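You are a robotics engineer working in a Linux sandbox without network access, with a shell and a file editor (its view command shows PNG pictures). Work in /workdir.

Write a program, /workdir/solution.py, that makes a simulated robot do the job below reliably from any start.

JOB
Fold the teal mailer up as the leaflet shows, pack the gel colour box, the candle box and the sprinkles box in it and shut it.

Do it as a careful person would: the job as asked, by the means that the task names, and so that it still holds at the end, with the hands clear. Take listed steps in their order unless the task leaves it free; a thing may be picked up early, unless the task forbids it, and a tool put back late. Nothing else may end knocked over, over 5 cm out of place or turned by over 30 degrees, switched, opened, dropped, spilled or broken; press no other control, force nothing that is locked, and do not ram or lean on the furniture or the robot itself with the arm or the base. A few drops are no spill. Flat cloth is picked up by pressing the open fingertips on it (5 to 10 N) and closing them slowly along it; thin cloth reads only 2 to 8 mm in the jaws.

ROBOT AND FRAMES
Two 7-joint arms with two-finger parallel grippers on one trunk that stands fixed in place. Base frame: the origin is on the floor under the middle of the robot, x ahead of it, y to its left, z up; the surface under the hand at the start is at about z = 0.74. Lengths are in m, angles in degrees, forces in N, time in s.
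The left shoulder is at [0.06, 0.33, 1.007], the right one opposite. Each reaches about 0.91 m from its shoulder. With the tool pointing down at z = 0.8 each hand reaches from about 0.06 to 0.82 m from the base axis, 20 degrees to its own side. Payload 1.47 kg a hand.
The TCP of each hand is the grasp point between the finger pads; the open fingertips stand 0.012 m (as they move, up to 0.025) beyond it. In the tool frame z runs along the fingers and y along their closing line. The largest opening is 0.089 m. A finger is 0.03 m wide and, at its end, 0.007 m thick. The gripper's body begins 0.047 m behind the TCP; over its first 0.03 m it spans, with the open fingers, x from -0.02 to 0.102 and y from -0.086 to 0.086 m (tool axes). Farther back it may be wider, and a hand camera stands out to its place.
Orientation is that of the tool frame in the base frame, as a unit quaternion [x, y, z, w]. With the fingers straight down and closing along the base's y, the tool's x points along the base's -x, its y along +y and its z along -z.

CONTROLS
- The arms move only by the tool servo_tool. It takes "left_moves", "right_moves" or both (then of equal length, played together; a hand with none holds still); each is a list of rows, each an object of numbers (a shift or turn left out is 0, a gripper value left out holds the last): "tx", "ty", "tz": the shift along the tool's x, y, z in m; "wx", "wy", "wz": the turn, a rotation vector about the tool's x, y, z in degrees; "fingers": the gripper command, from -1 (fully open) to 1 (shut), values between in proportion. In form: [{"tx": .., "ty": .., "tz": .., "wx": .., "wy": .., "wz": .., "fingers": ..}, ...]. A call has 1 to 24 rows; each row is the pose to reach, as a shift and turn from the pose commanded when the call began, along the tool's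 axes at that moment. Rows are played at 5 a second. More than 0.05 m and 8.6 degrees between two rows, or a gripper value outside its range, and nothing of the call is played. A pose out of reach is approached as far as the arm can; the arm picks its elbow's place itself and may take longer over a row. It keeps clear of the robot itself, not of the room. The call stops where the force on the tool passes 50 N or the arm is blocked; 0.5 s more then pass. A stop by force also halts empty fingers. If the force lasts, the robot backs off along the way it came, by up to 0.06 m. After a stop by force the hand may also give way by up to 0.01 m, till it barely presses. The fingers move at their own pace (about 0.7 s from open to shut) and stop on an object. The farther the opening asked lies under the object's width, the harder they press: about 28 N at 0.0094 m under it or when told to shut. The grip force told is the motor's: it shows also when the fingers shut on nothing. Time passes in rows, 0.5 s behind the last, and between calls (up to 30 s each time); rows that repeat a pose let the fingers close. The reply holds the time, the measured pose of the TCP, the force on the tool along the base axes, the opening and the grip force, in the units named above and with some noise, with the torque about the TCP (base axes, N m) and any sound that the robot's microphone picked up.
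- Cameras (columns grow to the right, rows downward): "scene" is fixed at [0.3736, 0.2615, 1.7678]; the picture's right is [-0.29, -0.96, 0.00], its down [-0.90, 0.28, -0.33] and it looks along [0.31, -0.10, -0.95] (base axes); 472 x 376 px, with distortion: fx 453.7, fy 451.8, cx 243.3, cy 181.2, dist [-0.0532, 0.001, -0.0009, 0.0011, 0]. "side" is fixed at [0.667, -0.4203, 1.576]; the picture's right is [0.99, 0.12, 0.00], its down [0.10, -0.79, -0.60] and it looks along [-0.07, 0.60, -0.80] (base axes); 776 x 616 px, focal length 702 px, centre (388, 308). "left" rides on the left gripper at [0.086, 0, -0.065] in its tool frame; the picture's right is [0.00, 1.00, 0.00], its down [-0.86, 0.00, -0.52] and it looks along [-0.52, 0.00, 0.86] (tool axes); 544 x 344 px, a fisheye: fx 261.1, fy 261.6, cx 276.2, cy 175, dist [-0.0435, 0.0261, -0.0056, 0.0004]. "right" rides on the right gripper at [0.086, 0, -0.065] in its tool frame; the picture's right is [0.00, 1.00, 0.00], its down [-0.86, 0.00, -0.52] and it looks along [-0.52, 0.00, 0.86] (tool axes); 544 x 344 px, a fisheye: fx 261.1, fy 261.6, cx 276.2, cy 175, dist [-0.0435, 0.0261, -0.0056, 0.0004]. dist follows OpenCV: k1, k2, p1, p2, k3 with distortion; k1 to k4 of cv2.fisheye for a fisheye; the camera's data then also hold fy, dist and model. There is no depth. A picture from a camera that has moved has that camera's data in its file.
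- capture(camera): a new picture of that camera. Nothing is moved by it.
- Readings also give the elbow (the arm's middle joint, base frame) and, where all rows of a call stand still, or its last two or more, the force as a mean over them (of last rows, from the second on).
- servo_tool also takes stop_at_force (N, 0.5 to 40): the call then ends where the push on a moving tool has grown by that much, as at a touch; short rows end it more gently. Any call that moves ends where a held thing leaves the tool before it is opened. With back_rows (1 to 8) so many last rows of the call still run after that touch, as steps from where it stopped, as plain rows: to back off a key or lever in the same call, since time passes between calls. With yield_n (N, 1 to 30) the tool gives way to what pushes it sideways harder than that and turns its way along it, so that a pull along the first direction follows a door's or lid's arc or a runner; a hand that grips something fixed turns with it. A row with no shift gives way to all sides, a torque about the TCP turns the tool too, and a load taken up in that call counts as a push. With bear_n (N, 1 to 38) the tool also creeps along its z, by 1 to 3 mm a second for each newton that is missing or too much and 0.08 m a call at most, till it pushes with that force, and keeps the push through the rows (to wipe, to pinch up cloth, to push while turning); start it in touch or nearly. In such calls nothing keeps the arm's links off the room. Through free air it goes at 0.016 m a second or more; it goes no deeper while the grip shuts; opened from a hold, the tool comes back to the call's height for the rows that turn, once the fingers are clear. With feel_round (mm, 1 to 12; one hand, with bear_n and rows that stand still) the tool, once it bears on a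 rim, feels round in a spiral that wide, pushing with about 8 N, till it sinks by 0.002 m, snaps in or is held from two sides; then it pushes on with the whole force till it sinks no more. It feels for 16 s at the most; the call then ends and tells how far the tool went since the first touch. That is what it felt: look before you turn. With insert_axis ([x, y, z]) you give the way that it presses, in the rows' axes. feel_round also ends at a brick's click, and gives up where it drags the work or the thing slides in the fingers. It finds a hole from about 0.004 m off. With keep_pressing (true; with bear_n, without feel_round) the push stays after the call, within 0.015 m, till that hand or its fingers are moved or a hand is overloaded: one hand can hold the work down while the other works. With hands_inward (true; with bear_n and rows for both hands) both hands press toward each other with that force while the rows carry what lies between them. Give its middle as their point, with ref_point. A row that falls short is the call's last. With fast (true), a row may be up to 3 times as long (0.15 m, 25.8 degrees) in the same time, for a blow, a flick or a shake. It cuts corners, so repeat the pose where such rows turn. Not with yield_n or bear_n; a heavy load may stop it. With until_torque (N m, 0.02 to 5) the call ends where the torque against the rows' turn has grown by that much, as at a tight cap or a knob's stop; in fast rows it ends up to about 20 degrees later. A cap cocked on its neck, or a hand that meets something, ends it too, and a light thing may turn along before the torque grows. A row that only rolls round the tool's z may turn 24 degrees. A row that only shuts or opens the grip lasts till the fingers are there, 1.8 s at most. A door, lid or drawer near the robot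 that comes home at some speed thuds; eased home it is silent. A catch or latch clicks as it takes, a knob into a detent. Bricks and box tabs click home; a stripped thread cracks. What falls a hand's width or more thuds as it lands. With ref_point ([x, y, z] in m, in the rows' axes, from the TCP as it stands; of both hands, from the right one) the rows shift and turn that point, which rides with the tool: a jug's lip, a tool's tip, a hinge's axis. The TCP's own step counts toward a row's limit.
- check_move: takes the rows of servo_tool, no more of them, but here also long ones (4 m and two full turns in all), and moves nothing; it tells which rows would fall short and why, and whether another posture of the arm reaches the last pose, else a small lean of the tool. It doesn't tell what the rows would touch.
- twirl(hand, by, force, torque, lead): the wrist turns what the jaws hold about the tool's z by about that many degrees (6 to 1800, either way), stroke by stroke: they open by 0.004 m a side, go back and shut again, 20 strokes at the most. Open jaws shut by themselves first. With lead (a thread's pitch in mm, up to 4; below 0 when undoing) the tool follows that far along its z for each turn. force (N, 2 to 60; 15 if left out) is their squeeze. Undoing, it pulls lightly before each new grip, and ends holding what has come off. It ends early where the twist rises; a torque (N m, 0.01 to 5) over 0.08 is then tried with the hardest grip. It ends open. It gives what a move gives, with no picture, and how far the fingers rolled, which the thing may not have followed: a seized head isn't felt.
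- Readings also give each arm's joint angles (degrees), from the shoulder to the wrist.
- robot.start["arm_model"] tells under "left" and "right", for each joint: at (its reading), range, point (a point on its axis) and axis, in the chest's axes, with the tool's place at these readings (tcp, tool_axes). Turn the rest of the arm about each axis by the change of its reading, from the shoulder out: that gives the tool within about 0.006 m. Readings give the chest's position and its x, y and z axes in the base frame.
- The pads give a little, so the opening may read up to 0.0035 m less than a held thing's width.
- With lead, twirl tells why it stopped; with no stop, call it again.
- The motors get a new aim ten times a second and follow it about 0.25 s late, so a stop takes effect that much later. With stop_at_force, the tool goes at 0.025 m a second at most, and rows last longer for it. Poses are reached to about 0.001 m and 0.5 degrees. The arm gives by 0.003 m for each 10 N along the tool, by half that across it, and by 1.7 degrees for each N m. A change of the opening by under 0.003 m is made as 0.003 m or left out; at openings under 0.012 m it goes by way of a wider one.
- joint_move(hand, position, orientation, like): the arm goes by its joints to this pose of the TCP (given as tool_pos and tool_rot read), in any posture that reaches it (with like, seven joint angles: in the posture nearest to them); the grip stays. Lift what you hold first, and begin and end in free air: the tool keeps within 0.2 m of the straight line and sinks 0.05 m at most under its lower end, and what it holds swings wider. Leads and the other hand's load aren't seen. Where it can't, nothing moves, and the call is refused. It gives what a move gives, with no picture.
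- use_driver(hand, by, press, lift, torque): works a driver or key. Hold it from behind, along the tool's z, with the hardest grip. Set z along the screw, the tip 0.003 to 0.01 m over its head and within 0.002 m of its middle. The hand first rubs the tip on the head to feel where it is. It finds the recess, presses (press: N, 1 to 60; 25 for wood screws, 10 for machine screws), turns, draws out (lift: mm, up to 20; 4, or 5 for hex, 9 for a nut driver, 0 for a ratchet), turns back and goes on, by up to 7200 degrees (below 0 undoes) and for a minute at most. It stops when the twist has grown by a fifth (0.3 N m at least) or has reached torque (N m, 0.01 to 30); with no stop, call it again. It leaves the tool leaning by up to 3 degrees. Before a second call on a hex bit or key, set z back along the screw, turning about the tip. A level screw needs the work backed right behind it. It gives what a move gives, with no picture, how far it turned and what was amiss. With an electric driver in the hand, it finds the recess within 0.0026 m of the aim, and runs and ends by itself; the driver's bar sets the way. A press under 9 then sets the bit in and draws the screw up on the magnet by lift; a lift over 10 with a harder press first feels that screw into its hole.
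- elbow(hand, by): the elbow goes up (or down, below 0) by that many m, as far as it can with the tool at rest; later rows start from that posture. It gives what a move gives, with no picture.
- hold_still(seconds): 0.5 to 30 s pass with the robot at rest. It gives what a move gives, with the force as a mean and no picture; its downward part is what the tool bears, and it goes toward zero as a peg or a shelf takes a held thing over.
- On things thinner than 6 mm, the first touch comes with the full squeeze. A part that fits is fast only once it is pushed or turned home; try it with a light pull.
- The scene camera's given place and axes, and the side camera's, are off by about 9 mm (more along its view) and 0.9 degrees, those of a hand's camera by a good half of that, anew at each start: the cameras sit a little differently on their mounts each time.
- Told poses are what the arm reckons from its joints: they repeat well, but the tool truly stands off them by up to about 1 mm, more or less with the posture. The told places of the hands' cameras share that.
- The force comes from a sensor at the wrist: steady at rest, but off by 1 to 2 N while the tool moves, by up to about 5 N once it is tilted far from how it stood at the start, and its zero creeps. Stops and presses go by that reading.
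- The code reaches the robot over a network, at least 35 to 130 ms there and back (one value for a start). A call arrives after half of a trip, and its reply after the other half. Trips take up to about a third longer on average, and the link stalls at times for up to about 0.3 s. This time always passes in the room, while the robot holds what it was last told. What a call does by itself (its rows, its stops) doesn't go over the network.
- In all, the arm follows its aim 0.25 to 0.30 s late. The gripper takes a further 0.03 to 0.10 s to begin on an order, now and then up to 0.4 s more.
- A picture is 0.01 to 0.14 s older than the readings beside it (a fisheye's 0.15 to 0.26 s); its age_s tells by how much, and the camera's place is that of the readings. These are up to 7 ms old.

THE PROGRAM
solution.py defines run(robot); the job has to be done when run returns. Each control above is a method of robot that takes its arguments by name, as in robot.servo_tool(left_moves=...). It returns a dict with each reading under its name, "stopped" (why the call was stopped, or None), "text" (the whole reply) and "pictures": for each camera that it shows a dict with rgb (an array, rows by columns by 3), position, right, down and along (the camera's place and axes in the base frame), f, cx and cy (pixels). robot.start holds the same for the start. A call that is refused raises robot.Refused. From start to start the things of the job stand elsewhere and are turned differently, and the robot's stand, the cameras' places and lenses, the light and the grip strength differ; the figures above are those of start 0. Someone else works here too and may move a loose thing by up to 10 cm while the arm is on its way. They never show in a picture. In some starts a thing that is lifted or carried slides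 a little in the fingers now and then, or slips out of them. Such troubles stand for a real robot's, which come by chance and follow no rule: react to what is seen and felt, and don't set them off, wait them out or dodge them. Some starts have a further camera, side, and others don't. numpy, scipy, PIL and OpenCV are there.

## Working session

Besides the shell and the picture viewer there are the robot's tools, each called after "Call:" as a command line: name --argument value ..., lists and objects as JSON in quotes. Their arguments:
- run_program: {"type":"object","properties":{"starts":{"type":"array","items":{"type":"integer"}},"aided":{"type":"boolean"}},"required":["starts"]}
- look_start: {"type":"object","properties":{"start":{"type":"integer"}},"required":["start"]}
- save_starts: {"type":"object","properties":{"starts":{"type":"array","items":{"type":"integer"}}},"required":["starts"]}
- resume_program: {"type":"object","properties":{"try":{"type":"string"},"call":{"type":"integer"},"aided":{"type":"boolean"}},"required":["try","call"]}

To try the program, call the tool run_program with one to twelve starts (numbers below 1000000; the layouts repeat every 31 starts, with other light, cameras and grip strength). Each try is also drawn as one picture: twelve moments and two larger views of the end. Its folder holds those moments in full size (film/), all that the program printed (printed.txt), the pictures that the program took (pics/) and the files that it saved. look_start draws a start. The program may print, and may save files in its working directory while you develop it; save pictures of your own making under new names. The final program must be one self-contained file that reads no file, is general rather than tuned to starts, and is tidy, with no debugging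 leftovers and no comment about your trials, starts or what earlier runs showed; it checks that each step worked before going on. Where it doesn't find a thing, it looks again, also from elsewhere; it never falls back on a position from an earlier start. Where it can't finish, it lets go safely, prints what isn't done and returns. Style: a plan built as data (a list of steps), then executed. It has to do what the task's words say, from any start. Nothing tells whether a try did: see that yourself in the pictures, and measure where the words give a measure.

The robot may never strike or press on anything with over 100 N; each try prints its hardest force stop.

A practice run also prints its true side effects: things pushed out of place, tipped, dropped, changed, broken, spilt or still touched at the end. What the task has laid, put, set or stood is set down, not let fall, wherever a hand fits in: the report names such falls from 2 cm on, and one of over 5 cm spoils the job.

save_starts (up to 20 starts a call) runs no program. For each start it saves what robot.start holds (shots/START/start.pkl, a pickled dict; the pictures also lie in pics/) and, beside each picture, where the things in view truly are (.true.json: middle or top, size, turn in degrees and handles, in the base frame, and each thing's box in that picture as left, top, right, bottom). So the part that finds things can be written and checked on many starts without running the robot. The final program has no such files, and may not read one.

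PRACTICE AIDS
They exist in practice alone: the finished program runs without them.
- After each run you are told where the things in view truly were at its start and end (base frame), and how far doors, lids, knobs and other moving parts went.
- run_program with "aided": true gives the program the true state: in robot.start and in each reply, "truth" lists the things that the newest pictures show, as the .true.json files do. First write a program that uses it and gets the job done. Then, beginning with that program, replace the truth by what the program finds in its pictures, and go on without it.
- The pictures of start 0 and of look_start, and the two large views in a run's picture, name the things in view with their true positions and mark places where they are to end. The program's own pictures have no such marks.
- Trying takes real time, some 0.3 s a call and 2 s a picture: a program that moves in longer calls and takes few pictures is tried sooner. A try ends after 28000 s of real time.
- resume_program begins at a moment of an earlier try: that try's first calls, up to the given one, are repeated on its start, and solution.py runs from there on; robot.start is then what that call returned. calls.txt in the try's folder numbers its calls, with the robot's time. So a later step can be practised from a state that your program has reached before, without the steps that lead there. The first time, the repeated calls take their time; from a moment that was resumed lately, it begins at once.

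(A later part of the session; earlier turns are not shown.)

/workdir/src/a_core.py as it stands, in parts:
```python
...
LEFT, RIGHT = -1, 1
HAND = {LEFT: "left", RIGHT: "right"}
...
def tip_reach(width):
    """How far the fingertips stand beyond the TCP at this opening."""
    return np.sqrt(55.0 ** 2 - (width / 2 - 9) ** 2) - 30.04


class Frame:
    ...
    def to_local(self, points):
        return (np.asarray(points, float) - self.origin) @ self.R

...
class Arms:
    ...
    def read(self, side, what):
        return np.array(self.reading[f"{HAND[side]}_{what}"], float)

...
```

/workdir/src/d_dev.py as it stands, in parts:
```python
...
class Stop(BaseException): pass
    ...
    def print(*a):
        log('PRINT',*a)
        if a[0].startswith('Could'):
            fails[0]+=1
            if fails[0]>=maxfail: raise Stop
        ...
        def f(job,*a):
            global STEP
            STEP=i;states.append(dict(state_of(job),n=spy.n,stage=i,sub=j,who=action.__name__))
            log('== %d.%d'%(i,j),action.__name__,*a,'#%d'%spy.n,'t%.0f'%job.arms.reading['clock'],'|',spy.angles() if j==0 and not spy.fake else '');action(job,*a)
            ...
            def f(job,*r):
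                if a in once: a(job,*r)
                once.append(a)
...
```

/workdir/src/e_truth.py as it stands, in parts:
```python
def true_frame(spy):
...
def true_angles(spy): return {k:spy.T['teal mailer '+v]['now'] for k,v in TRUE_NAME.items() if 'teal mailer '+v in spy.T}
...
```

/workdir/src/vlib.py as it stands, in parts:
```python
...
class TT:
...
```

```bash
cd /workdir/src; cat d_dev.py rs mk sm lg; cat vlib.py
```

```text
# ================================================================= DEV HARNESS
import pickle
LOG=open('log.txt','w')
def log(*a):
    LOG.write(' '.join(map(str,a))+'\n');LOG.flush()
np.set_printoptions(precision=1,suppress=True,linewidth=200)
class Spy:
    def __init__(s,robot):
        s.r=robot;s.Refused=robot.Refused;s.start=dict(robot.start);s.T={};s.n=0;s.data=[];s.looks=[];s.fake=type(robot).__name__=='Fake';s.job=None
        s.resumed='arm_model' not in s.start or s.start.get('clock',0)>0
        s.take(s.start)
    def take(s,r):
        for t in r.get('truth') or []: s.T[t['name']]=dict(t,seen=s.n)
    def angles(s,r=None):
        ts=r.get('truth') or [] if r else s.T.values()
        return ' '.join('%s=%.0f'%(''.join(w[0] for w in t['name'].split()[2:]),t['now']) for t in sorted(ts,key=lambda t:t['name']) if abs(t.get('now',0))>1.5)
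    def note(s,r,kind):
        import sys
        s.n+=1;s.take(r);f=sys._getframe(2);who=[]
        while f and len(who)<1:
            if f.f_code.co_name not in('move','travel','picture','go','wait','feel'): who.append('%s:%d'%(f.f_code.co_name,f.f_lineno-f.f_code.co_firstlineno))
            f=f.f_back
        m=s.T.get('teal mailer',{})
        if 'clock' in r and 'left_force' in r:
            M=s.job.frame.R if s.job and s.job.frame else np.eye(3)
            F=lambda h:'%.0f,%.0f,%.0f'%tuple(np.round(M.T@r[h+'_force'])+0.)
            extra=[l for l in r['text'].split('\n') if 'short' in l or 'stopped' in l or 'heard' in l or 'click' in l]
            a=s.angles(r);old=getattr(s,'olda',{});new=dict(x.split('=') for x in a.split())
            for t in r.get('truth') or []:
                if 'now' in t: new.setdefault(''.join(w[0] for w in t['name'].split()[2:]),'0')
            for t in r.get('truth') or []:
                if t['name'] in ITEMS or 'board' in t['name']: new[t['name'][:3]]='%d,%d,%d/%d/%d'%(*[round(v*500)*2 for v in t['centre']],t['yaw'],t['tilt'])
            ch=' '.join('%s=%s'%kv for kv in new.items() if old.get(kv[0],'0')!=kv[1]);old.update(new);s.olda=old
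            mm='m%s,%s,%s/%d/%d'%(*[int(v*1000) for v in m['centre']],m['yaw'],m['tilt']) if m else ''
            log('#%d t%.0f'%(s.n,r['clock']),kind+who[0],mm if mm!=getattr(s,'oldm','') else '',ch,'L',F('left'),'R',F('right'),*[e[:230] for e in extra]);s.oldm=mm
        s.data.append((s.n,who[0],{k:v for k,v in r.items() if k not in('pictures',)},{k:tuple(v) for k,v in s.job.arms.aim.items()} if s.job else None))
        return r
    def servo_tool(s,**k): return s.note(s.r.servo_tool(**k),'')
    def hold_still(s,**k): return s.note(s.r.hold_still(**k),'W ')
    def joint_move(s,**k):
        try: return s.note(s.r.joint_move(**k),'J ')
        except s.Refused as e: s.n+=1;log('#%d refused'%s.n,k['hand'],e);raise
    def elbow(s,**k):
        q=s.job.arms.reading[k['hand']+'_joint angles']
        try: r=s.note(s.r.elbow(**k),'E ');log('note elbow',k['hand'],*np.int32(q),'->',*np.int32(r[k['hand']+'_joint angles']),r['stopped'] or '');return r
        except s.Refused as e: s.n+=1;log('#%d refused'%s.n,k['hand'],e);raise
    def capture(s,**k): return s.note(s.r.capture(**k),'P ')
    def check_move(s,**k): s.n+=1;return s.r.check_move(**k)
_chain=Chain.__init__
def _init(self,start,hand): _chain(self,start if 'arm_model' in start and not start.get('clock') else START0,hand)
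Chain.__init__=_init

def state_of(job):
    return dict(frame=job.frame and (*job.frame.origin[:2],job.frame.yaw),angles=dict(job.angles),locked=set(job.locked),holder=job.holder,mounts=dict(job.eyes.mounts),tints=dict(job.eyes.tints),
        aim={k:tuple(v) for k,v in job.arms.aim.items()},zero=dict(job.arms.zero),extra={k:v for k,v in vars(job).items() if isinstance(v,(int,float,bool,str))})
def nm(n): return n if isinstance(n,str) else n[0][:2]+''.join({-1:'-',1:'+'}[v] for v in n[1:])
class Stop(BaseException): pass
_run=run
def dev_run(robot,first=0,last=None,offset=0,state=None,sub=0,maxfail=4):
    global require,print,STEP,PLAN,locate,track,SPY
    import sys,time as _t,base64,zlib
    SPY=spy=Spy(robot);spy.n=offset;states=[];fails=[0]
    def print(*a):
        log('PRINT',*a)
        if a[0].startswith('Could'):
            fails[0]+=1
            if fails[0]>=maxfail: raise Stop
    if spy.fake: require=lambda c,m:None
    init=Job.__init__
    def job_init(job,r):
        init(job,r);spy.job=job
        if state:
            S,room=pickle.loads(zlib.decompress(base64.b64decode(state)))
            job.frame=Frame(*S['frame']);job.angles,job.locked,job.holder=S['angles'],S['locked'],S['holder'];job.eyes.mounts,job.eyes.tints=S['mounts'],S['tints']
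            job.arms.aim={k:Pose(*v) for k,v in S['aim'].items()};job.arms.zero=S['zero'];vars(job).update(S['extra'])
            job.room=Room.__new__(Room);vars(job.room).update(room)
        if spy.fake: fake_setup(job,spy)
    Job.__init__=job_init
    look=Job.look;_track=track;shares=[]
    def track(*a):
        r=_track(*a);shares.append(r[0]);return r
    def logged_look(job,*changed):
        S=state_of(job);t0=_t.process_time();shares.clear();f=sys._getframe(1)
        while f.f_code.co_name in('confirm','approach','pin','clamp'): f=f.f_back
        try: return look(job,*changed)
        finally:
            spy.looks.append(dict(S,n=spy.n,who=f.f_code.co_name,changed=changed,T=dict(spy.T),after=state_of(job)))
            txt='look #%d %s ag %s %.1fs'%(spy.n,f.f_code.co_name,'/'.join('%.2f'%x for x in shares),_t.process_time()-t0)
            if 'teal mailer' in spy.T:
                tf,ta=true_frame(spy),true_angles(spy)
                log(txt,'err %.1f,%.1f,%.1f'%(*tf.to_local(job.frame.origin)[:2],wrap(job.frame.yaw-tf.yaw)),*['%s=%.0f(%.0f)'%(nm(k),job.angles.get(k,0),v) for k,v in ta.items() if k in changed or abs(job.angles.get(k,0)-v)>6 and k not in job.locked])
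            else: log(txt,'at %.0f,%.0f,%.0f'%(*job.frame.origin[:2],job.frame.yaw),*['%s=%.0f'%(nm(k),v) for k,v in job.angles.items() if k in changed or abs(S['angles'].get(k,0)-v)>5])
    if not spy.fake:
        Job.look=logged_look
        _locate=locate
        def locate(view,item,foot,*a):
            r=_locate(view,item,foot,*a);name=[k for k,v in ITEMS.items() if v==item][0];t=spy.T.get(name)
            log('look #%d'%spy.n,view.name,name[:3],'foot',foot,r and '%.0f,%.0f,%.0f'%(*r.origin[:2],r.yaw),'err %.1f,%.1f,%.1f'%(*(r.origin[:2]-np.array(t['centre'][:2])*1000),wrap(r.yaw-t['yaw'],180)) if t and r else '')
            return r
    def wrapped(i,j,action):
        def f(job,*a):
            global STEP
            STEP=i;states.append(dict(state_of(job),n=spy.n,stage=i,sub=j,who=action.__name__))
            log('== %d.%d'%(i,j),action.__name__,*a,'#%d'%spy.n,'t%.0f'%job.arms.reading['clock'],'|',spy.angles() if j==0 and not spy.fake else '');action(job,*a)
        return f
    PLAN=[(name,[(wrapped(i,j,a),*r) for j,(a,*r) in enumerate(steps)]) for i,(name,steps) in enumerate(PLAN)][first:last]
    if sub:
        def skipping(a,once=[]):
            def f(job,*r):
                if a in once: a(job,*r)
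                once.append(a)
            return f
        PLAN[0][1][:sub]=[(skipping(a),*r) for a,*r in PLAN[0][1][:sub]]
    try: _run(spy)
    except Stop: log('PRINT stopped by the harness')
    except Exception:
        import traceback;log('PRINT',traceback.format_exc())
        if spy.fake: raise
    if not spy.fake:
        spy.capture(camera='scene');log('== end',spy.angles());pickle.dump(spy.data,open('data.pkl','wb'));pickle.dump(spy.looks,open('looks.pkl','wb'))
        pickle.dump((states,spy.job.room and vars(spy.job.room)),open('states.pkl','wb'))
#!/usr/bin/env python3
# usage: rs rundir stage.sub[:occurrence] last [extra dev_run args]; prints the call to resume from
import sys,pickle,os,base64,zlib,numpy as np
run,at,last=sys.argv[1:4];extra=sys.argv[4:];at,_,occ=at.partition(':');i,j=map(int,at.split('.'))
states,room=pickle.load(open(f'/workdir/runs/{run}/states.pkl','rb'))
S=[s for s in states if (s['stage'],s['sub'])==(i,j)][int(occ or 0)]
room={k:np.int16(v) if isinstance(v,np.ndarray) and v.size>1000 else v for k,v in room.items()}
os.system(f'/workdir/src/mk "{i},{last},sub={j},offset={S["n"]},state=STATE,{",".join(extra)}"')
open('/workdir/solution.py','a').write('STATE=%r\n'%base64.b64encode(zlib.compress(pickle.dumps((S,room)))))
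print('resume from call',S['n'])
#!/bin/bash
# usage: mk "args of dev_run"
cd /workdir/src; cat a_core.py $(ls b_*.py 2>/dev/null) c_job.py ../dev/model0.py d_dev.py e_truth.py > ../solution.py; echo "def run(robot): dev_run(robot,$1)" >> ../solution.py
#!/bin/bash
# usage: sm N [lines]: stage heads and prints of the last N runs
for d in $(/workdir/src/last $1); do echo $d; grep -B${3:-1} -E '^PRINT|^== end' <(grep -v -E '^#|^look' $d/log.txt) | grep -v '^--' | tail -${2:-12} | cut -c1-230; done; date
#!/bin/bash
# usage: lg dir from to
awk -v a=$2 -v b=$3 '/^#/{n=substr($1,2)+0} n>=a&&n<=b' /workdir/runs/$1/log.txt | sed 's/  */ /g' | cut -c1-${4:-170}
import pickle,json,glob,sys,os,time
for f in ['a_core.py']+sorted(glob.glob('/workdir/src/b_*.py'))+['c_job.py']: exec(compile(open(os.path.join('/workdir/src',f)).read(),f,'exec'))
exec(open('/workdir/src/e_truth.py').read())
np.set_printoptions(precision=1,suppress=True,linewidth=200)
log=print;nm=None
def shot(s):
    st=pickle.load(open(f'/workdir/shots/{s}/start.pkl','rb'));T={}
    for f in glob.glob(f'/workdir/shots/{s}/pics/*.true.json'):
        for t in json.load(open(f))['things']: T[t['name']]=dict(t,seen=0)
    return st,T
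class TT:
    def __init__(s,T): s.T=T
def mosaic(ims,cols,w=None,labels=None):
    out=[]
    for i,im in enumerate(ims):
        im=np.ascontiguousarray(np.uint8(np.clip(im,0,255))[...,::-1])
        if w:
            h=int(w*ims[0].shape[0]/ims[0].shape[1]);s=min(w/im.shape[1],h/im.shape[0]);r=cv2.resize(im,None,fx=s,fy=s,interpolation=cv2.INTER_AREA)[:h,:w];im=np.zeros((h,w,3),np.uint8);im[:r.shape[0],:r.shape[1]]=r
        if labels: cv2.putText(im,str(labels[i]),(3,12),0,.4,(0,0,255),1)
        out.append(im)
    while len(out)%cols: out.append(out[0]*0)
    cv2.imwrite('/workdir/v/a.png',np.vstack([np.hstack(out[i:i+cols]) for i in range(0,len(out),cols)]))
def looks(run): return pickle.load(open(f'/workdir/runs/{run}/looks.pkl','rb'))
def nm(n): return n if isinstance(n,str) else n[0]+''.join({-1:'-',1:'+'}[v] for v in n[1:])
def overlay(v,frame,angles):
    im=np.ascontiguousarray(v.picture['rgb']).copy();px=v.project(SHAPE.place(frame,angles)[0])
    for i in range(len(PANELS)): cv2.polylines(im,[np.int32(np.clip(px[SHAPE.panel==i],-3000,3000)*8)],True,(255,0,255),1,cv2.LINE_AA,3)
    return im
def ferr(f,t): return np.r_[t.to_local(f.origin)[:2],wrap(f.yaw-t.yaw)]
def pic(run,n,name):
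    p=json.load(open(f'/workdir/runs/{run}/pics/{n:03d}_{name}.json'));p['rgb']=cv2.imread(f'/workdir/runs/{run}/pics/{n:03d}_{name}.png')[...,::-1].copy();return p
def views_of(run,L):
    e=Eyes(None);e.mounts,e.tints=L['mounts'],L['tints']
    return e.develop([View(c,pic(run,L['n']-2+i,c)) for i,c in enumerate(Eyes.CAMERAS)])
def look_at(run,n):
    L=[l for l in looks(run) if l['n']==n][0];return L,views_of(run,L)
def pic(run,n,name):
    d=f'/workdir/runs/{run}/';caps=[int(l.split()[0]) for l in open(d+'calls.txt') if 'capture' in l]
    fs=[f for f in sorted(glob.glob(d+'pics/*.png')) if '/000_' not in f];f=fs[caps.index(n)-len(caps)];assert name in f,f
    p=json.load(open(f[:-3]+'json'));p['rgb']=cv2.imread(f)[...,::-1].copy();return p
```

```bash
cd /workdir/src; ./lg 048_start36 195 235 230
```

```text
#197 t343 clamp:3 L 0,0,16 R 0,-1,1
#198 t345 pinch:1 m534,210,742/-103/0 riw=100 L 1,-1,17 R -3,0,0
#199 t347 let_go:2 m534,209,742/-103/0 lfe=89 L 0,0,0 R 0,0,1
#200 t350 turn_hand:4 L 0,0,0 R -1,0,0
#201 t354 J turn_hand:5 L 0,0,0 R 0,0,0
#202 t357 slide:3 m554,119,742/-97/0 fw=88 rwt=80 L 0,0,0 R 0,-1,0
#203 t359 bear_down:2 L 0,0,0 R -1,1,15
== 6.1 raise_side -1 #203 t359 | 
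look #206 raise_side ag 0.99 0.3s err 0.6,0.2,-0.1
#207 t362 raise_side:8 L 0,0,0 R -1,0,15
#208 t365 raise_side:8 m554,119,741/-97/0 liw=64 low=6 lwt=12 L -4,0,0 R 0,1,15
#209 t366 raise_side:8 liw=62 low=36 L -5,0,2 R 0,0,15
#210 t368 raise_side:8 liw=42 low=73 lwt=7 L -1,0,1 R 1,-1,15
#211 t370 raise_side:8 lfe=90 liw=52 low=90 lwt=10 L -1,0,0 R 1,0,16
#212 t372 raise_side:9 liw=66 lwt=13 L 0,1,1 R 1,0,16
look #215 raise_side ag 0.96 0.5s err 0.4,-0.2,-0.0 wa-=94(88) ea-+=83(90) ou-=90(90)
== 6.2 roll_side -1 #215 t372 | 
#216 t376 roll_side:2 liw=128 lwt=40 L 3,-2,8 R 1,0,15
#217 t377 roll_side:5 liw=123 lwt=54 L 0,-4,12 R 0,0,15
#218 t379 roll_side:6 liw=122 lwt=56 L 2,-2,5 R 0,0,14
#219 t380 press_harder:3 liw=120 lwt=59 L 1,5,16 R 0,0,15
#220 t382 press_harder:3 liw=110 lwt=69 L 1,5,24 R 0,0,15
#221 t383 press_harder:3 L -1,5,30 R 0,0,14
#222 t385 press_harder:3 L 0,3,36 R 0,1,14
#223 t386 press_harder:3 L 1,3,40 R 0,1,13
#224 t387 press_harder:3 L -1,2,40 R 0,1,13
#225 t388 press_harder:3 L 1,-1,42 R -1,1,13
PRINT Could not lock the left side wall: the tabs did not click
#226 t389 withdraw:5 m553,119,742/-97/0 L 1,-1,42 R -3,0,0
#227 t392 withdraw:12 m553,119,744/-97/1 liw=89 lwt=91 rwt=79 L 0,3,37 R 0,0,0 heard: click, click
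#228 t393 withdraw:5 lwt=92 L 1,0,4 R 0,0,0
#229 t396 withdraw:12 m551,120,741/-97/0 lwt=90 L 0,0,0 R 0,0,0
#230 t398 turn_hand:4 bw=89 fw=89 L 1,0,0 R 0,0,0
#231 t399 J turn_hand:5 L 0,0,0 R 0,0,0
#232 t402 turn_hand:4 L 0,0,0 R 0,0,0
#233 t407 J turn_hand:5 L 0,0,0 R 0,0,0
#234 t408 turn_hand:4 L 0,0,0 R 0,0,0
#235 t411 J turn_hand:5 L 0,0,0 R 0,0,0
```

```bash
cd /workdir/runs; for d in 048_*; do echo $d; awk '/^== [56]\.[24] roll_side/{p=1;print;next} /^==|^PRINT/{p=0} p' $d/log.txt | sed 's/  */ /g; s/press_harder:3/ph/; s/roll_side/rs/; s/ t[0-9]* / /' | cut -c1-90 | tr '\n' ';' | cut -c1-1200; echo; done
```

```text
048_start31
== 5.4 rs 1 #186 | ;#187 rs:2 riw=129 rwt=40 L -2,3,14 R -4,2,6;#188 rs:5 riw=123 rwt=53 L -2,3,14 R 2,-2,10;#189 rs:6 riw=121 rwt=58 L -2,3,14 R 4,-1,10;#190 ph riw=119 rwt=61 L -1,2,15 R -6,3,14;#191 ph riw=113 rwt=67 L -2,3,14 R -5,4,25;#192 ph riw=99 rwt=81 L -2,4,13 R -4,2,30 heard: click, click;== 6.2 rs -1 #221 | ;#222 rs:2 lbe=90 liw=128 lwt=43 L 2,-2,7 R -1,0,15;#223 rs:5 liw=122 lwt=56 L -2,-2,10 R 0,-1,16;#224 rs:6 liw=120 lwt=59 L -2,1,8 R 0,0,17;#225 ph liw=119 lwt=60 L -1,4,11 R 0,-1,16;#226 ph liw=106 lwt=74 L 1,8,20 R 0,-1,16;#227 ph liw=98 lwt=82 L 0,6,28 R -1,0,16 heard: click, click;

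048_start36
== 5.4 rs 1 #180 | ;#181 rs:2 m534,210,741/-103/0 rbe=90 riw=129 rwt=39 L -1,1,15 R -2,0,7;#182 rs:5 m535,210,741/-103/0 riw=126 rwt=47 L -1,2,14 R 4,-4,14;#183 rs:6 riw=122 rwt=56 L -1,1,15 R 4,-1,11;#184 ph m534,210,741/-103/0 riw=119 rwt=61 L -1,2,14 R -3,3,14;#185 ph riw=108 rwt=73 L -1,2,15 R -8,5,20;#186 ph riw=99 rwt=81 L -1,1,15 R -5,4,28 heard: click, click;== 6.2 rs -1 #215 | ;#216 rs:2 liw=128 lwt=40 L 3,-2,8 R 1,0,15;#217 rs:5 liw=123 lwt=54 L 0,-4,12 R 0,0,15;#218 rs:6 liw=122 lwt=56 L 2,-2,5 R 0,0,14;#219 ph liw=120 lwt=59 L 1,5,16 R 0,0,15;#220 ph liw=110 lwt=69 L 1,5,24 R 0,0,15;#221 ph L -1,5,30 R 0,0,14;#222 ph L 0,3,36 R 0,1,14;#223 ph L 1,3,40 R 0,1,13;#224 ph L -1,2,40 R 0,1,13;#225 ph L 1,-1,42 R -1,1,13;== 6.2 rs -1 #271 | ;#272 rs:2 m554,121,741/-97/0 liw=92 lwt=88 L -1,0,1 R -1,0,14;#273 rs:5 liw=93 lwt=87 L -3,-2,6 R 0,0,15;#274 rs:6 liw=96 lwt=84 L -3,0,6 R -1,0,14;#275 ph L -1,4,13 R -1,0,14;#276 ph liw=95 lwt=85 L 0,5,24 R -1,0,14;#277 ph liw=94 lwt=87 L 0,6,29 R -1,1,13;#278 ph liw=91 lwt=89 L 1,4,34 R -1,1,14;#279 ph liw=89 lwt=91 L 1,2,40 R -1,1,14;#280 ph lwt=92 L -1,3,40 R -1,0,13;#281 ph liw=88 L 1,1,43 R -1,1,12;== 6.2 rs -1 #327 | ;#328 rs:2 m55

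048_start38
== 5.4 rs 1 #182 | ;#183 rs:2 riw=129 rwt=38 L -1,-1,17 R 2,-2,10;#184 rs:5 riw=124 rwt=52 L -1,1,16 R 8,-5,17;#185 rs:6 m536,242,741/-103/0 riw=121 rwt=59 L -1,1,16 R 4,0,9;#186 ph riw=119 rwt=60 L -1,0,17 R -4,2,14;#187 ph m535,242,741/-103/0 riw=115 rwt=64 L -1,0,16 R -5,5,24;#188 ph riw=100 rwt=81 L -1,1,14 R -3,3,30 heard: click, click;== 6.2 rs -1 #217 | ;#218 rs:2 m555,120,741/-97/0 liw=127 lwt=44 L 3,-3,8 R 0,0,16;#219 rs:5 liw=122 lwt=57 L 0,-5,11 R 0,0,17;#220 rs:6 m556,120,741/-97/0 liw=121 lwt=59 L 1,-3,4 R 0,0,15;#221 ph liw=119 lwt=61 L 1,3,17 R 0,0,17;#222 ph liw=110 lwt=70 L 1,5,25 R -1,1,15;#223 ph liw=100 lwt=81 L 0,4,28 R 0,0,16 heard: click, click;

048_start39
== 5.4 rs 1 #180 | ;#181 rs:2 rbe=90 riw=129 rwt=38 L -1,1,16 R -3,1,7;#182 rs:5 riw=124 rwt=54 L -2,2,14 R 4,-2,13;#183 rs:6 riw=120 rwt=59 L -2,2,15 R 2,-2,7;#184 ph rwt=60 L -2,1,16 R -2,2,19;#185 ph riw=100 rwt=80 L -2,2,15 R -4,3,22 heard: click, click;== 6.2 rs -1 #214 | ;#215 rs:2 liw=129 lwt=40 L 1,-3,8 R 1,0,15;#216 rs:5 liw=124 lwt=54 L -2,-5,12 R 2,1,16;#217 rs:6 m555,118,741/-97/0 liw=120 lwt=59 L -2,-1,12 R 1,0,15;#218 ph liw=119 lwt=60 L -1,3,12 R 1,0,15;#219 ph liw=118 lwt=62 L 0,5,22 R 1,1,15;#220 ph liw=100 lwt=80 L 1,6,27 R 1,1,15 heard: click, click;

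048_start40
== 5.4 rs 1 #184 | ;#185 rs:2 m535,271,741/-103/0 rbe=90 riw=126 rwt=49 L -2,1,16 R 1,1,4;#186 rs:5 riw=122 rwt=57 L -2,2,16 R 4,-3,7;#187 rs:6 m536,271,741/-103/0 riw=120 rwt=59 L -2,1,16 R 1,0,5;#188 ph m535,271,741/-103/0 riw=119 rwt=60 L -2,2,16 R -6,5,17;#189 ph riw=117 rwt=62 L -2,2,15 R -4,4,25;#190 ph riw=115 rwt=64 L -2,3,15 R -2,2,32;#191 ph riw=112 rwt=67 L -3,3,15 R 0,1,37;#192 ph riw=109 rwt=70 L -2,2,15 R -3,2,40;#193 ph riw=104 rwt=75 L -2,2,16 R -1,1,40;#194 ph riw=99 rwt=81 L -3,3,15 R 0,0,42 heard: click, click;== 6.2 rs -1 #224 | ;#225 rs:2 liw=128 lwt=42 L 2,0,7 R 0,1,16;#226 rs:5 liw=121 lwt=58 L -2,-2,9 R 0,1,16;#227 rs:6 liw=120 lwt=60 L -2,0,8 R 0,1,16;#228 ph liw=119 lwt=61 L 1,5,14 R 0,1,16;#229 ph liw=106 lwt=74 L 0,6,21 R 0,1,16;#230 ph liw=100 lwt=81 L 0,6,28 R -1,1,15 heard: click, click;

048_start43
== 5.4 rs 1 #182 | ;#183 rs:2 riw=128 rwt=41 L -1,2,15 R -4,1,5;#184 rs:5 riw=122 rwt=55 L -1,2,13 R 2,-2,11;#185 rs:6 riw=121 rwt=59 L -1,2,14 R 2,0,8;#186 ph riw=119 rwt=61 L -1,1,16 R -6,4,13;#187 ph riw=108 rwt=72 L -1,2,14 R -4,3,24;#188 ph riw=99 rwt=81 L -1,1,14 R -4,3,30 heard: click, click;== 6.2 rs -1 #218 | ;#219 rs:2 liw=128 lwt=40 L 1,0,7 R 0,0,16;#220 rs:5 liw=124 lwt=53 L -1,-4,13 R 0,-1,16;#221 rs:6 liw=120 lwt=59 L -3,0,12 R 0,-1,16;#222 ph liw=119 lwt=60 L 0,5,12 R 0,-1,16;#223 ph liw=118 lwt=61 L 2,7,21 R 0,-1,17;#224 ph liw=100 lwt=81 L 0,5,28 R -1,0,15 heard: click, click;

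048_start48
== 5.4 rs 1 #180 | ;#181 rs:2 rbe=90 riw=130 rwt=38 L -1,1,16 R -5,1,5;#182 rs:5 riw=123 rwt=54 L -1,1,16 R 3,-3,12;#183 rs:6 riw=121 rwt=58 L -1,1,17 R 3,-1,11;#184 ph riw=119 rwt=60 L -1,1,16 R -4,2,13;#185 ph riw=116 rwt=64 L -1,2,16 R -6,5,22;#186 ph riw=99 rwt=81 L -1,2,15 R -5,4,29 heard: click, click;== 6.2 rs -1 #216 | ;#217 rs:2 m554,119,741/-97/0 liw=128 lwt=41 L 0,-2,6 R 0,0,17;#218 rs:5 liw=122 lwt=56 L -2,-5,11 R 0,0,17;#219 rs:6 liw=120 lwt=59 L -3,-1,9 R 1,-1,18;#220 ph liw=119 lwt=60 L 0,4,12 R 0,1,16;#221 ph liw=107 lwt=73 L 2,6,21 R 0,0,17;#222 ph liw=98 lwt=83 L -1,6,28 R 0,0,16 heard: click, click;

048_start50
== 5.4 rs 1 #180 | ;#181 rs:2 rbe=90 riw=130 rwt=37 L -2,3,15 R 2,-1,9;#182 rs:5 riw=127 rwt=45 L -2,2,16 R 6,-2,15;#183 rs:6 riw=122 rwt=56 L -3,2,14 R 7,-1,13;#184 ph riw=120 rwt=60 L -2,1,16 R -4,2,12;#185 ph riw=113 rwt=67 L -2,3,14 R -4,4,23;#186 ph riw=100 rwt=81 L -2,2,14 R -4,4,29 heard: click, click;== 6.2 rs -1 #215 | ;#216 rs:2 liw=129 lwt=39 L 1,-2,7 R 1,0,16;#217 rs:5 liw=124 lwt=52 L 0,-5,13 R 0,1,15;#218 rs:6 liw=120 lwt=59 L -2,1,6 R 1,0,16;#219 ph liw=119 lwt=60 L 2,4,13 R 0,0,15;#220 ph liw=100 lwt=80 L 0,9,19 R 1,1,16 heard: click, click;

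048_start51
== 5.4 rs 1 #184 | ;#185 rs:2 riw=128 rwt=40 L -1,2,16 R -2,0,6;#186 rs:5 riw=126 rwt=46 L -1,2,16 R 3,-2,12;#187 rs:6 riw=122 rwt=56 L -1,3,15 R 2,0,9;#188 ph riw=120 rwt=60 L -1,2,16 R -5,4,12;#189 ph riw=113 rwt=66 L -1,1,16 R -4,4,24;#190 ph riw=99 rwt=81 L -1,2,16 R -6,3,29 heard: click, click;== 6.2 rs -1 #220 | ;#221 rs:2 m556,119,741/-97/0 liw=129 lwt=39 L 1,-1,6 R 0,0,16;#222 rs:5 liw=124 lwt=52 L -1,-6,13 R 1,-1,18;#223 rs:6 liw=121 lwt=58 L -2,1,6 R 0,0,17;#224 ph liw=119 lwt=60 L 1,5,13 R 0,0,16;#225 ph liw=100 lwt=81 L 1,7,20 R 0,0,17 heard: click, click;

048_start53
== 5.4 rs 1 #184 | ;#185 rs:2 rbe=90 riw=128 rwt=39 L 0,1,16 R -4,1,7;#186 rs:5 riw=123 rwt=54 L -1,2,15 R 3,-3,14;#187 rs:6 riw=120 rwt=60 L -1,3,14 R 0,0,6;#188 ph riw=119 rwt=61 L -1,3,14 R -5,3,15;#189 ph riw=105 rwt=75 L 0,0,17 R -5,4,22;#190 ph riw=99 rwt=81 L 0,2,15 R -3,3,30 heard: click, click;== 6.2 rs -1 #219 | ;#220 rs:2 liw=128 lwt=40 L 3,-2,6 R 0,1,15;#221 rs:5 liw=122 lwt=56 L 0,-2,7 R 0,0,14;#222 rs:6 liw=121 lwt=59 L 0,0,5 R 0,0,15;#223 ph liw=119 lwt=61 L 1,6,13 R 0,1,15;#224 ph liw=100 lwt=81 L 1,7,20 R -1,1,13 heard: click, click;

048_start54
== 5.4 rs 1 #181 | ;#182 rs:2 rbe=90 riw=129 rwt=38 L -1,1,16 R -1,1,10;#183 rs:5 riw=122 rwt=55 L -1,2,16 R 3,0,12;#184 rs:6 riw=121 rwt=58 L -1,0,16 R 3,0,9;#185 ph riw=119 rwt=60 L -1,1,18 R -5,4,12;#186 ph riw=110 rwt=70 L -1,1,16 R -4,5,22;#187 ph riw=99 rwt=81 L -1,1,15 R -4,4,28 heard: click, click;== 6.2 rs -1 #216 | ;#217 rs:2 liw=127 lwt=43 L 2,-3,8 R 0,1,14;#218 rs:5 liw=123 lwt=55 L 0,-5,14 R -1,2,12;#219 rs:6 liw=121 lwt=59 L 1,-1,4 R -1,2,13;#220 ph liw=119 lwt=61 L 1,5,17 R -1,2,12;#221 ph liw=103 lwt=78 L 1,6,21 R -2,3,12;#222 ph liw=97 lwt=83 L 0,3,30 R -1,3,13 heard: click, click;

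048_start55
== 5.4 rs 1 #181 | ;#182 rs:2 m535,240,741/-103/0 rfe=90 riw=129 rwt=40 L 0,2,15 R -5,1,4;#183 rs:5 riw=122 rwt=55 L 0,2,16 R 3,-3,10;#184 rs:6 riw=121 rwt=59 L 0,2,15 R -2,1,4;#185 ph riw=120 rwt=60 L 0,2,15 R -3,3,19;#186 ph riw=119 rwt=61 L 0,2,15 R -3,3,26;#187 ph riw=115 rwt=65 L 0,2,14 R -2,2,32;#188 ph riw=100 rwt=80 L 0,3,14 R -3,3,35 heard: click, click;== 6.2 rs -1 #217 | ;#218 rs:2 liw=129 lwt=39 L 1,-3,10 R 0,0,14;#219 rs:5 liw=124 lwt=53 L -1,-4,12 R 0,0,14;#220 rs:6 liw=121 lwt=58 L -2,0,9 R 1,0,14;#221 ph liw=120 lwt=60 L 1,4,12 R 0,0,14;#222 ph liw=106 lwt=74 L 0,8,20 R 1,0,14;#223 ph liw=99 lwt=81 L 0,5,28 R -1,2,13 heard: click, click;
```

```bash
cd /workdir/src; grep -n -E "^==|^PRINT" ../runs/048_start39/log.txt | tail -32 | cut -c1-200
```

```text
227:== 9.0 pick candle box #261 t443 | bw=89 fw=89 lbe=90 lfe=90 liw=100 low=90 lwt=79 l=-7 rbe=90 rfe=90 riw=102 row=90 rwt=78
237:== 9.1 put_in candle box 24 #271 t456 | 
247:== 9.2 push_aside candle box 62 #284 t470 | 
256:== 10.0 pick sprinkles box #292 t480 | bw=89 fw=89 lbe=90 lfe=90 liw=100 low=90 lwt=79 l=-7 rbe=90 rfe=90 riw=102 row=90 rwt=78
266:== 10.1 put_in sprinkles box 2 #302 t492 | 
268:PRINT Could not pack the sprinkles box: stopped in row 5 (right hand): the held thing left the tool; the commanded pose is now the measured one
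288:== 10.0 pick sprinkles box #324 t528 | bw=89 fw=89 lbe=90 lfe=90 liw=100 low=90 lwt=79 l=-7 rbe=90 rfe=90 riw=102 row=90 rwt=78
298:== 10.1 put_in sprinkles box 2 #334 t542 | 
308:== 10.2 seen_in_tray sprinkles box #347 t557 | 
311:== 11.0 set_tray #349 t558 | bw=89 fw=89 lbe=90 lfe=90 liw=100 low=90 lwt=79 l=-7 rbe=90 rfe=90 riw=102 row=90 rwt=78
315:== 11.1 pinch_lid #354 t562 | 
322:== 11.2 fold_flap #362 t574 | 
331:== 11.3 fold_wing 1 #374 t606 | 
337:== 12.0 hold_beside_wing #381 t623 | bw=91 fw=90 lbe=90 lfe=90 liw=100 low=90 lwt=79 rbe=90 rfe=90 riw=102 rlw=92 row=90 rwt=77 tf=85
347:== 12.1 fold_wing -1 #394 t643 | 
353:== 13.0 lower_lid #401 t659 | bw=90 fw=90 lbe=90 lfe=90 liw=100 llw=90 low=90 lwt=79 l=-4 rbe=90 rfe=90 riw=103 rlw=92 row=90 rwt=77 tf=85
366:== 13.1 tuck #417 t682 | 
374:== 13.2 press_home #426 t700 | 
379:== 13.3 inspect #430 t707 | 
386:PRINT Could not shut the lid: the fold lid stands at only 53 degrees
406:== 13.0 lower_lid #459 t750 | bw=91 fw=91 lbe=90 lfe=90 liw=101 llw=89 low=90 lwt=79 l=53 rbe=90 rfe=90 riw=103 rlw=92 row=90 rwt=76 tf=68
417:== 13.1 tuck #473 t765 | 
424:== 13.2 press_home #481 t780 | 
429:== 13.3 inspect #485 t787 | 
436:PRINT Could not shut the lid: the fold lid stands at only 54 degrees
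456:== 13.0 lower_lid #514 t830 | bw=91 fw=91 lbe=90 lfe=90 liw=101 llw=89 low=90 lwt=79 l=55 rbe=90 rfe=90 riw=104 rlw=92 row=90 rwt=76 tf=68
467:== 13.1 tuck #528 t845 | 
474:== 13.2 press_home #536 t861 | 
479:== 13.3 inspect #540 t867 | 
486:PRINT Could not shut the lid: the fold lid stands at only 55 degrees
487:PRINT stopped by the harness
488:== end bw=91 fw=91 lbe=90 lfe=90 liw=101 llw=89 low=90 lwt=78 l=55 rbe=90 rfe=90 riw=104 rlw=92 row=90 rwt=76 tf=68
```

```bash
cd /workdir/src; cat > /tmp/r1.py <<'E'
exec(open('vlib.py').read())
for run in sys.argv[1:]:
    D=pickle.load(open(f'/workdir/runs/{run}/data.pkl','rb'));T={}
    print(run);cnt=0
    for n,who,r,aim in D:
        for t in r.get('truth') or []: T[t['name']]=dict(t,seen=n)
        if who.startswith('roll_side'): on=True;cnt+=1
        elif not who.startswith('press_h'): on=False
        if on and cnt<=6 and cnt%3==0:
            side=RIGHT if cnt<=3 else LEFT;h=HAND[side];f=true_frame(TT(T));a=true_angles(TT(T))
            R=Rotation.from_quat(r[h+'_tool_rot']).as_matrix();w=r[h+'_grip_width']*1000
            tip=np.array(r[h+'_tool_pos'])*1000+R[:,2]*tip_reach(w);Rl=f.R.T@R
            print(n,h[0],f.to_local(tip),'lean %.1f %.1f'%(np.degrees(np.arcsin(-Rl[0,2])),np.degrees(np.arcsin(Rl[1,2]))),'w%.1f g%.0f'%(w,r[h+'_grasp_force']),np.int32(f.R.T@r[h+'_force']),'top %.0f in %.0f out %.0f'%(a['top',side],a['inner',side],a['outer',side]),'click'*('click' in r['text']))
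E
python3 /tmp/r1.py 048_start36 048_start40 048_start55 048_start50
```

```text
048_start36
183 r [103.9   2.4  19.9] lean 0.1 20.0 w10.8 g8 [ 3 -1 11] top 56 in 122 out 90 
184 r [104.8   1.3  12.3] lean 0.5 19.8 w9.2 g2 [-3  2 13] top 61 in 119 out 90 
185 r [104.6   0.5  10.8] lean 0.5 19.5 w9.7 g4 [-7  5 20] top 73 in 108 out 90 
186 r [104.8   0.2   9.4] lean 0.6 19.3 w9.7 g4 [-4  4 28] top 81 in 99 out 90 click
218 l [-104.4   -1.    13.8] lean 0.3 20.1 w11.2 g6 [ 2 -1  4] top 56 in 122 out 90 
219 l [-104.7   -0.9   13.5] lean 0.4 20.5 w10.4 g4 [ 0  4 16] top 59 in 120 out 90 
220 l [-104.7   -0.7   12.3] lean 0.5 20.7 w10.4 g4 [ 0  4 23] top 69 in 110 out 90 
221 l [-104.6   -0.8   12.2] lean 0.4 20.8 w10.4 g5 [ 0  5 30] top 69 in 110 out 90 
222 l [-104.7   -0.8   12.1] lean 0.4 20.8 w10.4 g5 [ 0  3 36] top 69 in 110 out 90 
223 l [-104.7   -0.8   12.1] lean 0.2 20.8 w10.4 g5 [ 0  2 39] top 69 in 110 out 90 
224 l [-104.7   -0.8   12. ] lean 0.2 20.8 w10.4 g4 [ 0  1 40] top 69 in 110 out 90 
225 l [-104.6   -0.8   12. ] lean 0.1 20.8 w10.4 g4 [ 0  0 42] top 69 in 110 out 90 
048_start40
187 r [104.7   2.3  14.5] lean -0.1 20.0 w9.7 g5 [1 0 4] top 59 in 120 out 90 
188 r [104.6   2.1  12.3] lean 0.2 19.9 w9.7 g5 [-5  4 17] top 60 in 119 out 90 
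189 r [104.5   2.   11.8] lean 0.5 19.7 w9.7 g6 [-4  3 25] top 62 in 117 out 90 
190 r [104.4   1.8  11.3] lean 0.8 19.6 w9.9 g6 [-1  1 32] top 64 in 115 out 90 
191 r [104.3   1.7  10.9] lean 1.0 19.5 w9.9 g6 [ 0  1 37] top 67 in 112 out 90 
192 r [104.4   1.8  10.6] lean 1.1 19.5 w9.9 g7 [-2  2 39] top 70 in 109 out 90 
193 r [104.6   1.7   9.8] lean 1.1 19.3 w9.9 g7 [-1  1 40] top 75 in 104 out 90 
194 r [104.3   1.8   9.4] lean 1.2 19.2 w9.9 g7 [ 0  0 42] top 81 in 99 out 90 click
227 l [-104.2    0.8   17.2] lean 0.1 20.5 w9.2 g5 [-1  0  8] top 60 in 120 out 90 
228 l [-104.5    0.1   13.2] lean 0.1 20.8 w9.2 g5 [ 1  5 14] top 61 in 119 out 90 
229 l [-104.6   -0.3   11.4] lean 0.2 20.7 w9.7 g6 [ 0  6 20] top 74 in 106 out 90 
230 l [-104.5   -0.4   10.6] lean 0.2 20.7 w9.7 g6 [ 0  5 28] top 81 in 100 out 90 click
048_start55
184 r [104.6   2.5  13.3] lean -0.3 20.2 w9.2 g12 [-1  0  3] top 59 in 121 out 90 
185 r [104.6   2.6  13.1] lean 0.3 20.5 w9.5 g12 [-3  2 18] top 60 in 120 out 90 
186 r [104.7   2.6  12.9] lean 0.3 20.5 w9.5 g12 [-2  3 26] top 61 in 119 out 90 
187 r [104.7   2.7  12.2] lean 0.4 20.5 w9.5 g12 [-2  2 32] top 65 in 115 out 90 
188 r [105.    2.6  10.5] lean 0.4 20.5 w9.5 g13 [-3  2 34] top 80 in 100 out 90 click
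220 l [-104.7    3.2   18.8] lean 0.4 20.6 w10.0 g6 [-2  0  8] top 58 in 121 out 90 
221 l [-105.1    1.2   12.9] lean 0.2 20.3 w9.5 g5 [ 0  3 11] top 60 in 120 out 90 
222 l [-104.8    0.8   11.1] lean 0.4 20.1 w9.5 g5 [ 0  8 19] top 74 in 106 out 90 
223 l [-104.9    0.7   10.2] lean 0.4 20.1 w9.5 g4 [ 0  4 27] top 81 in 99 out 90 click
048_start50
183 r [104.4   4.   20.9] lean -0.2 20.4 w10.8 g8 [ 6  0 13] top 56 in 122 out 90 
184 r [105.1   2.7  13.5] lean 0.6 20.7 w9.7 g5 [-3  2 11] top 60 in 120 out 90 
185 r [105.2   2.2  11.9] lean 0.5 20.2 w9.7 g5 [-3  3 23] top 67 in 113 out 90 
186 r [105.    2.   10.3] lean 0.5 20.0 w9.7 g6 [-4  4 28] top 81 in 100 out 90 click
218 l [-104.7    4.1   16.9] lean 0.0 20.8 w9.7 g4 [-1  1  6] top 59 in 120 out 90 
219 l [-104.7    2.3   13.1] lean 0.0 20.7 w9.7 g2 [ 1  4 12] top 60 in 119 out 90 
220 l [-104.8    2.2   10.8] lean 0.2 20.5 w9.7 g3 [ 0  9 18] top 80 in 100 out 90 click
```

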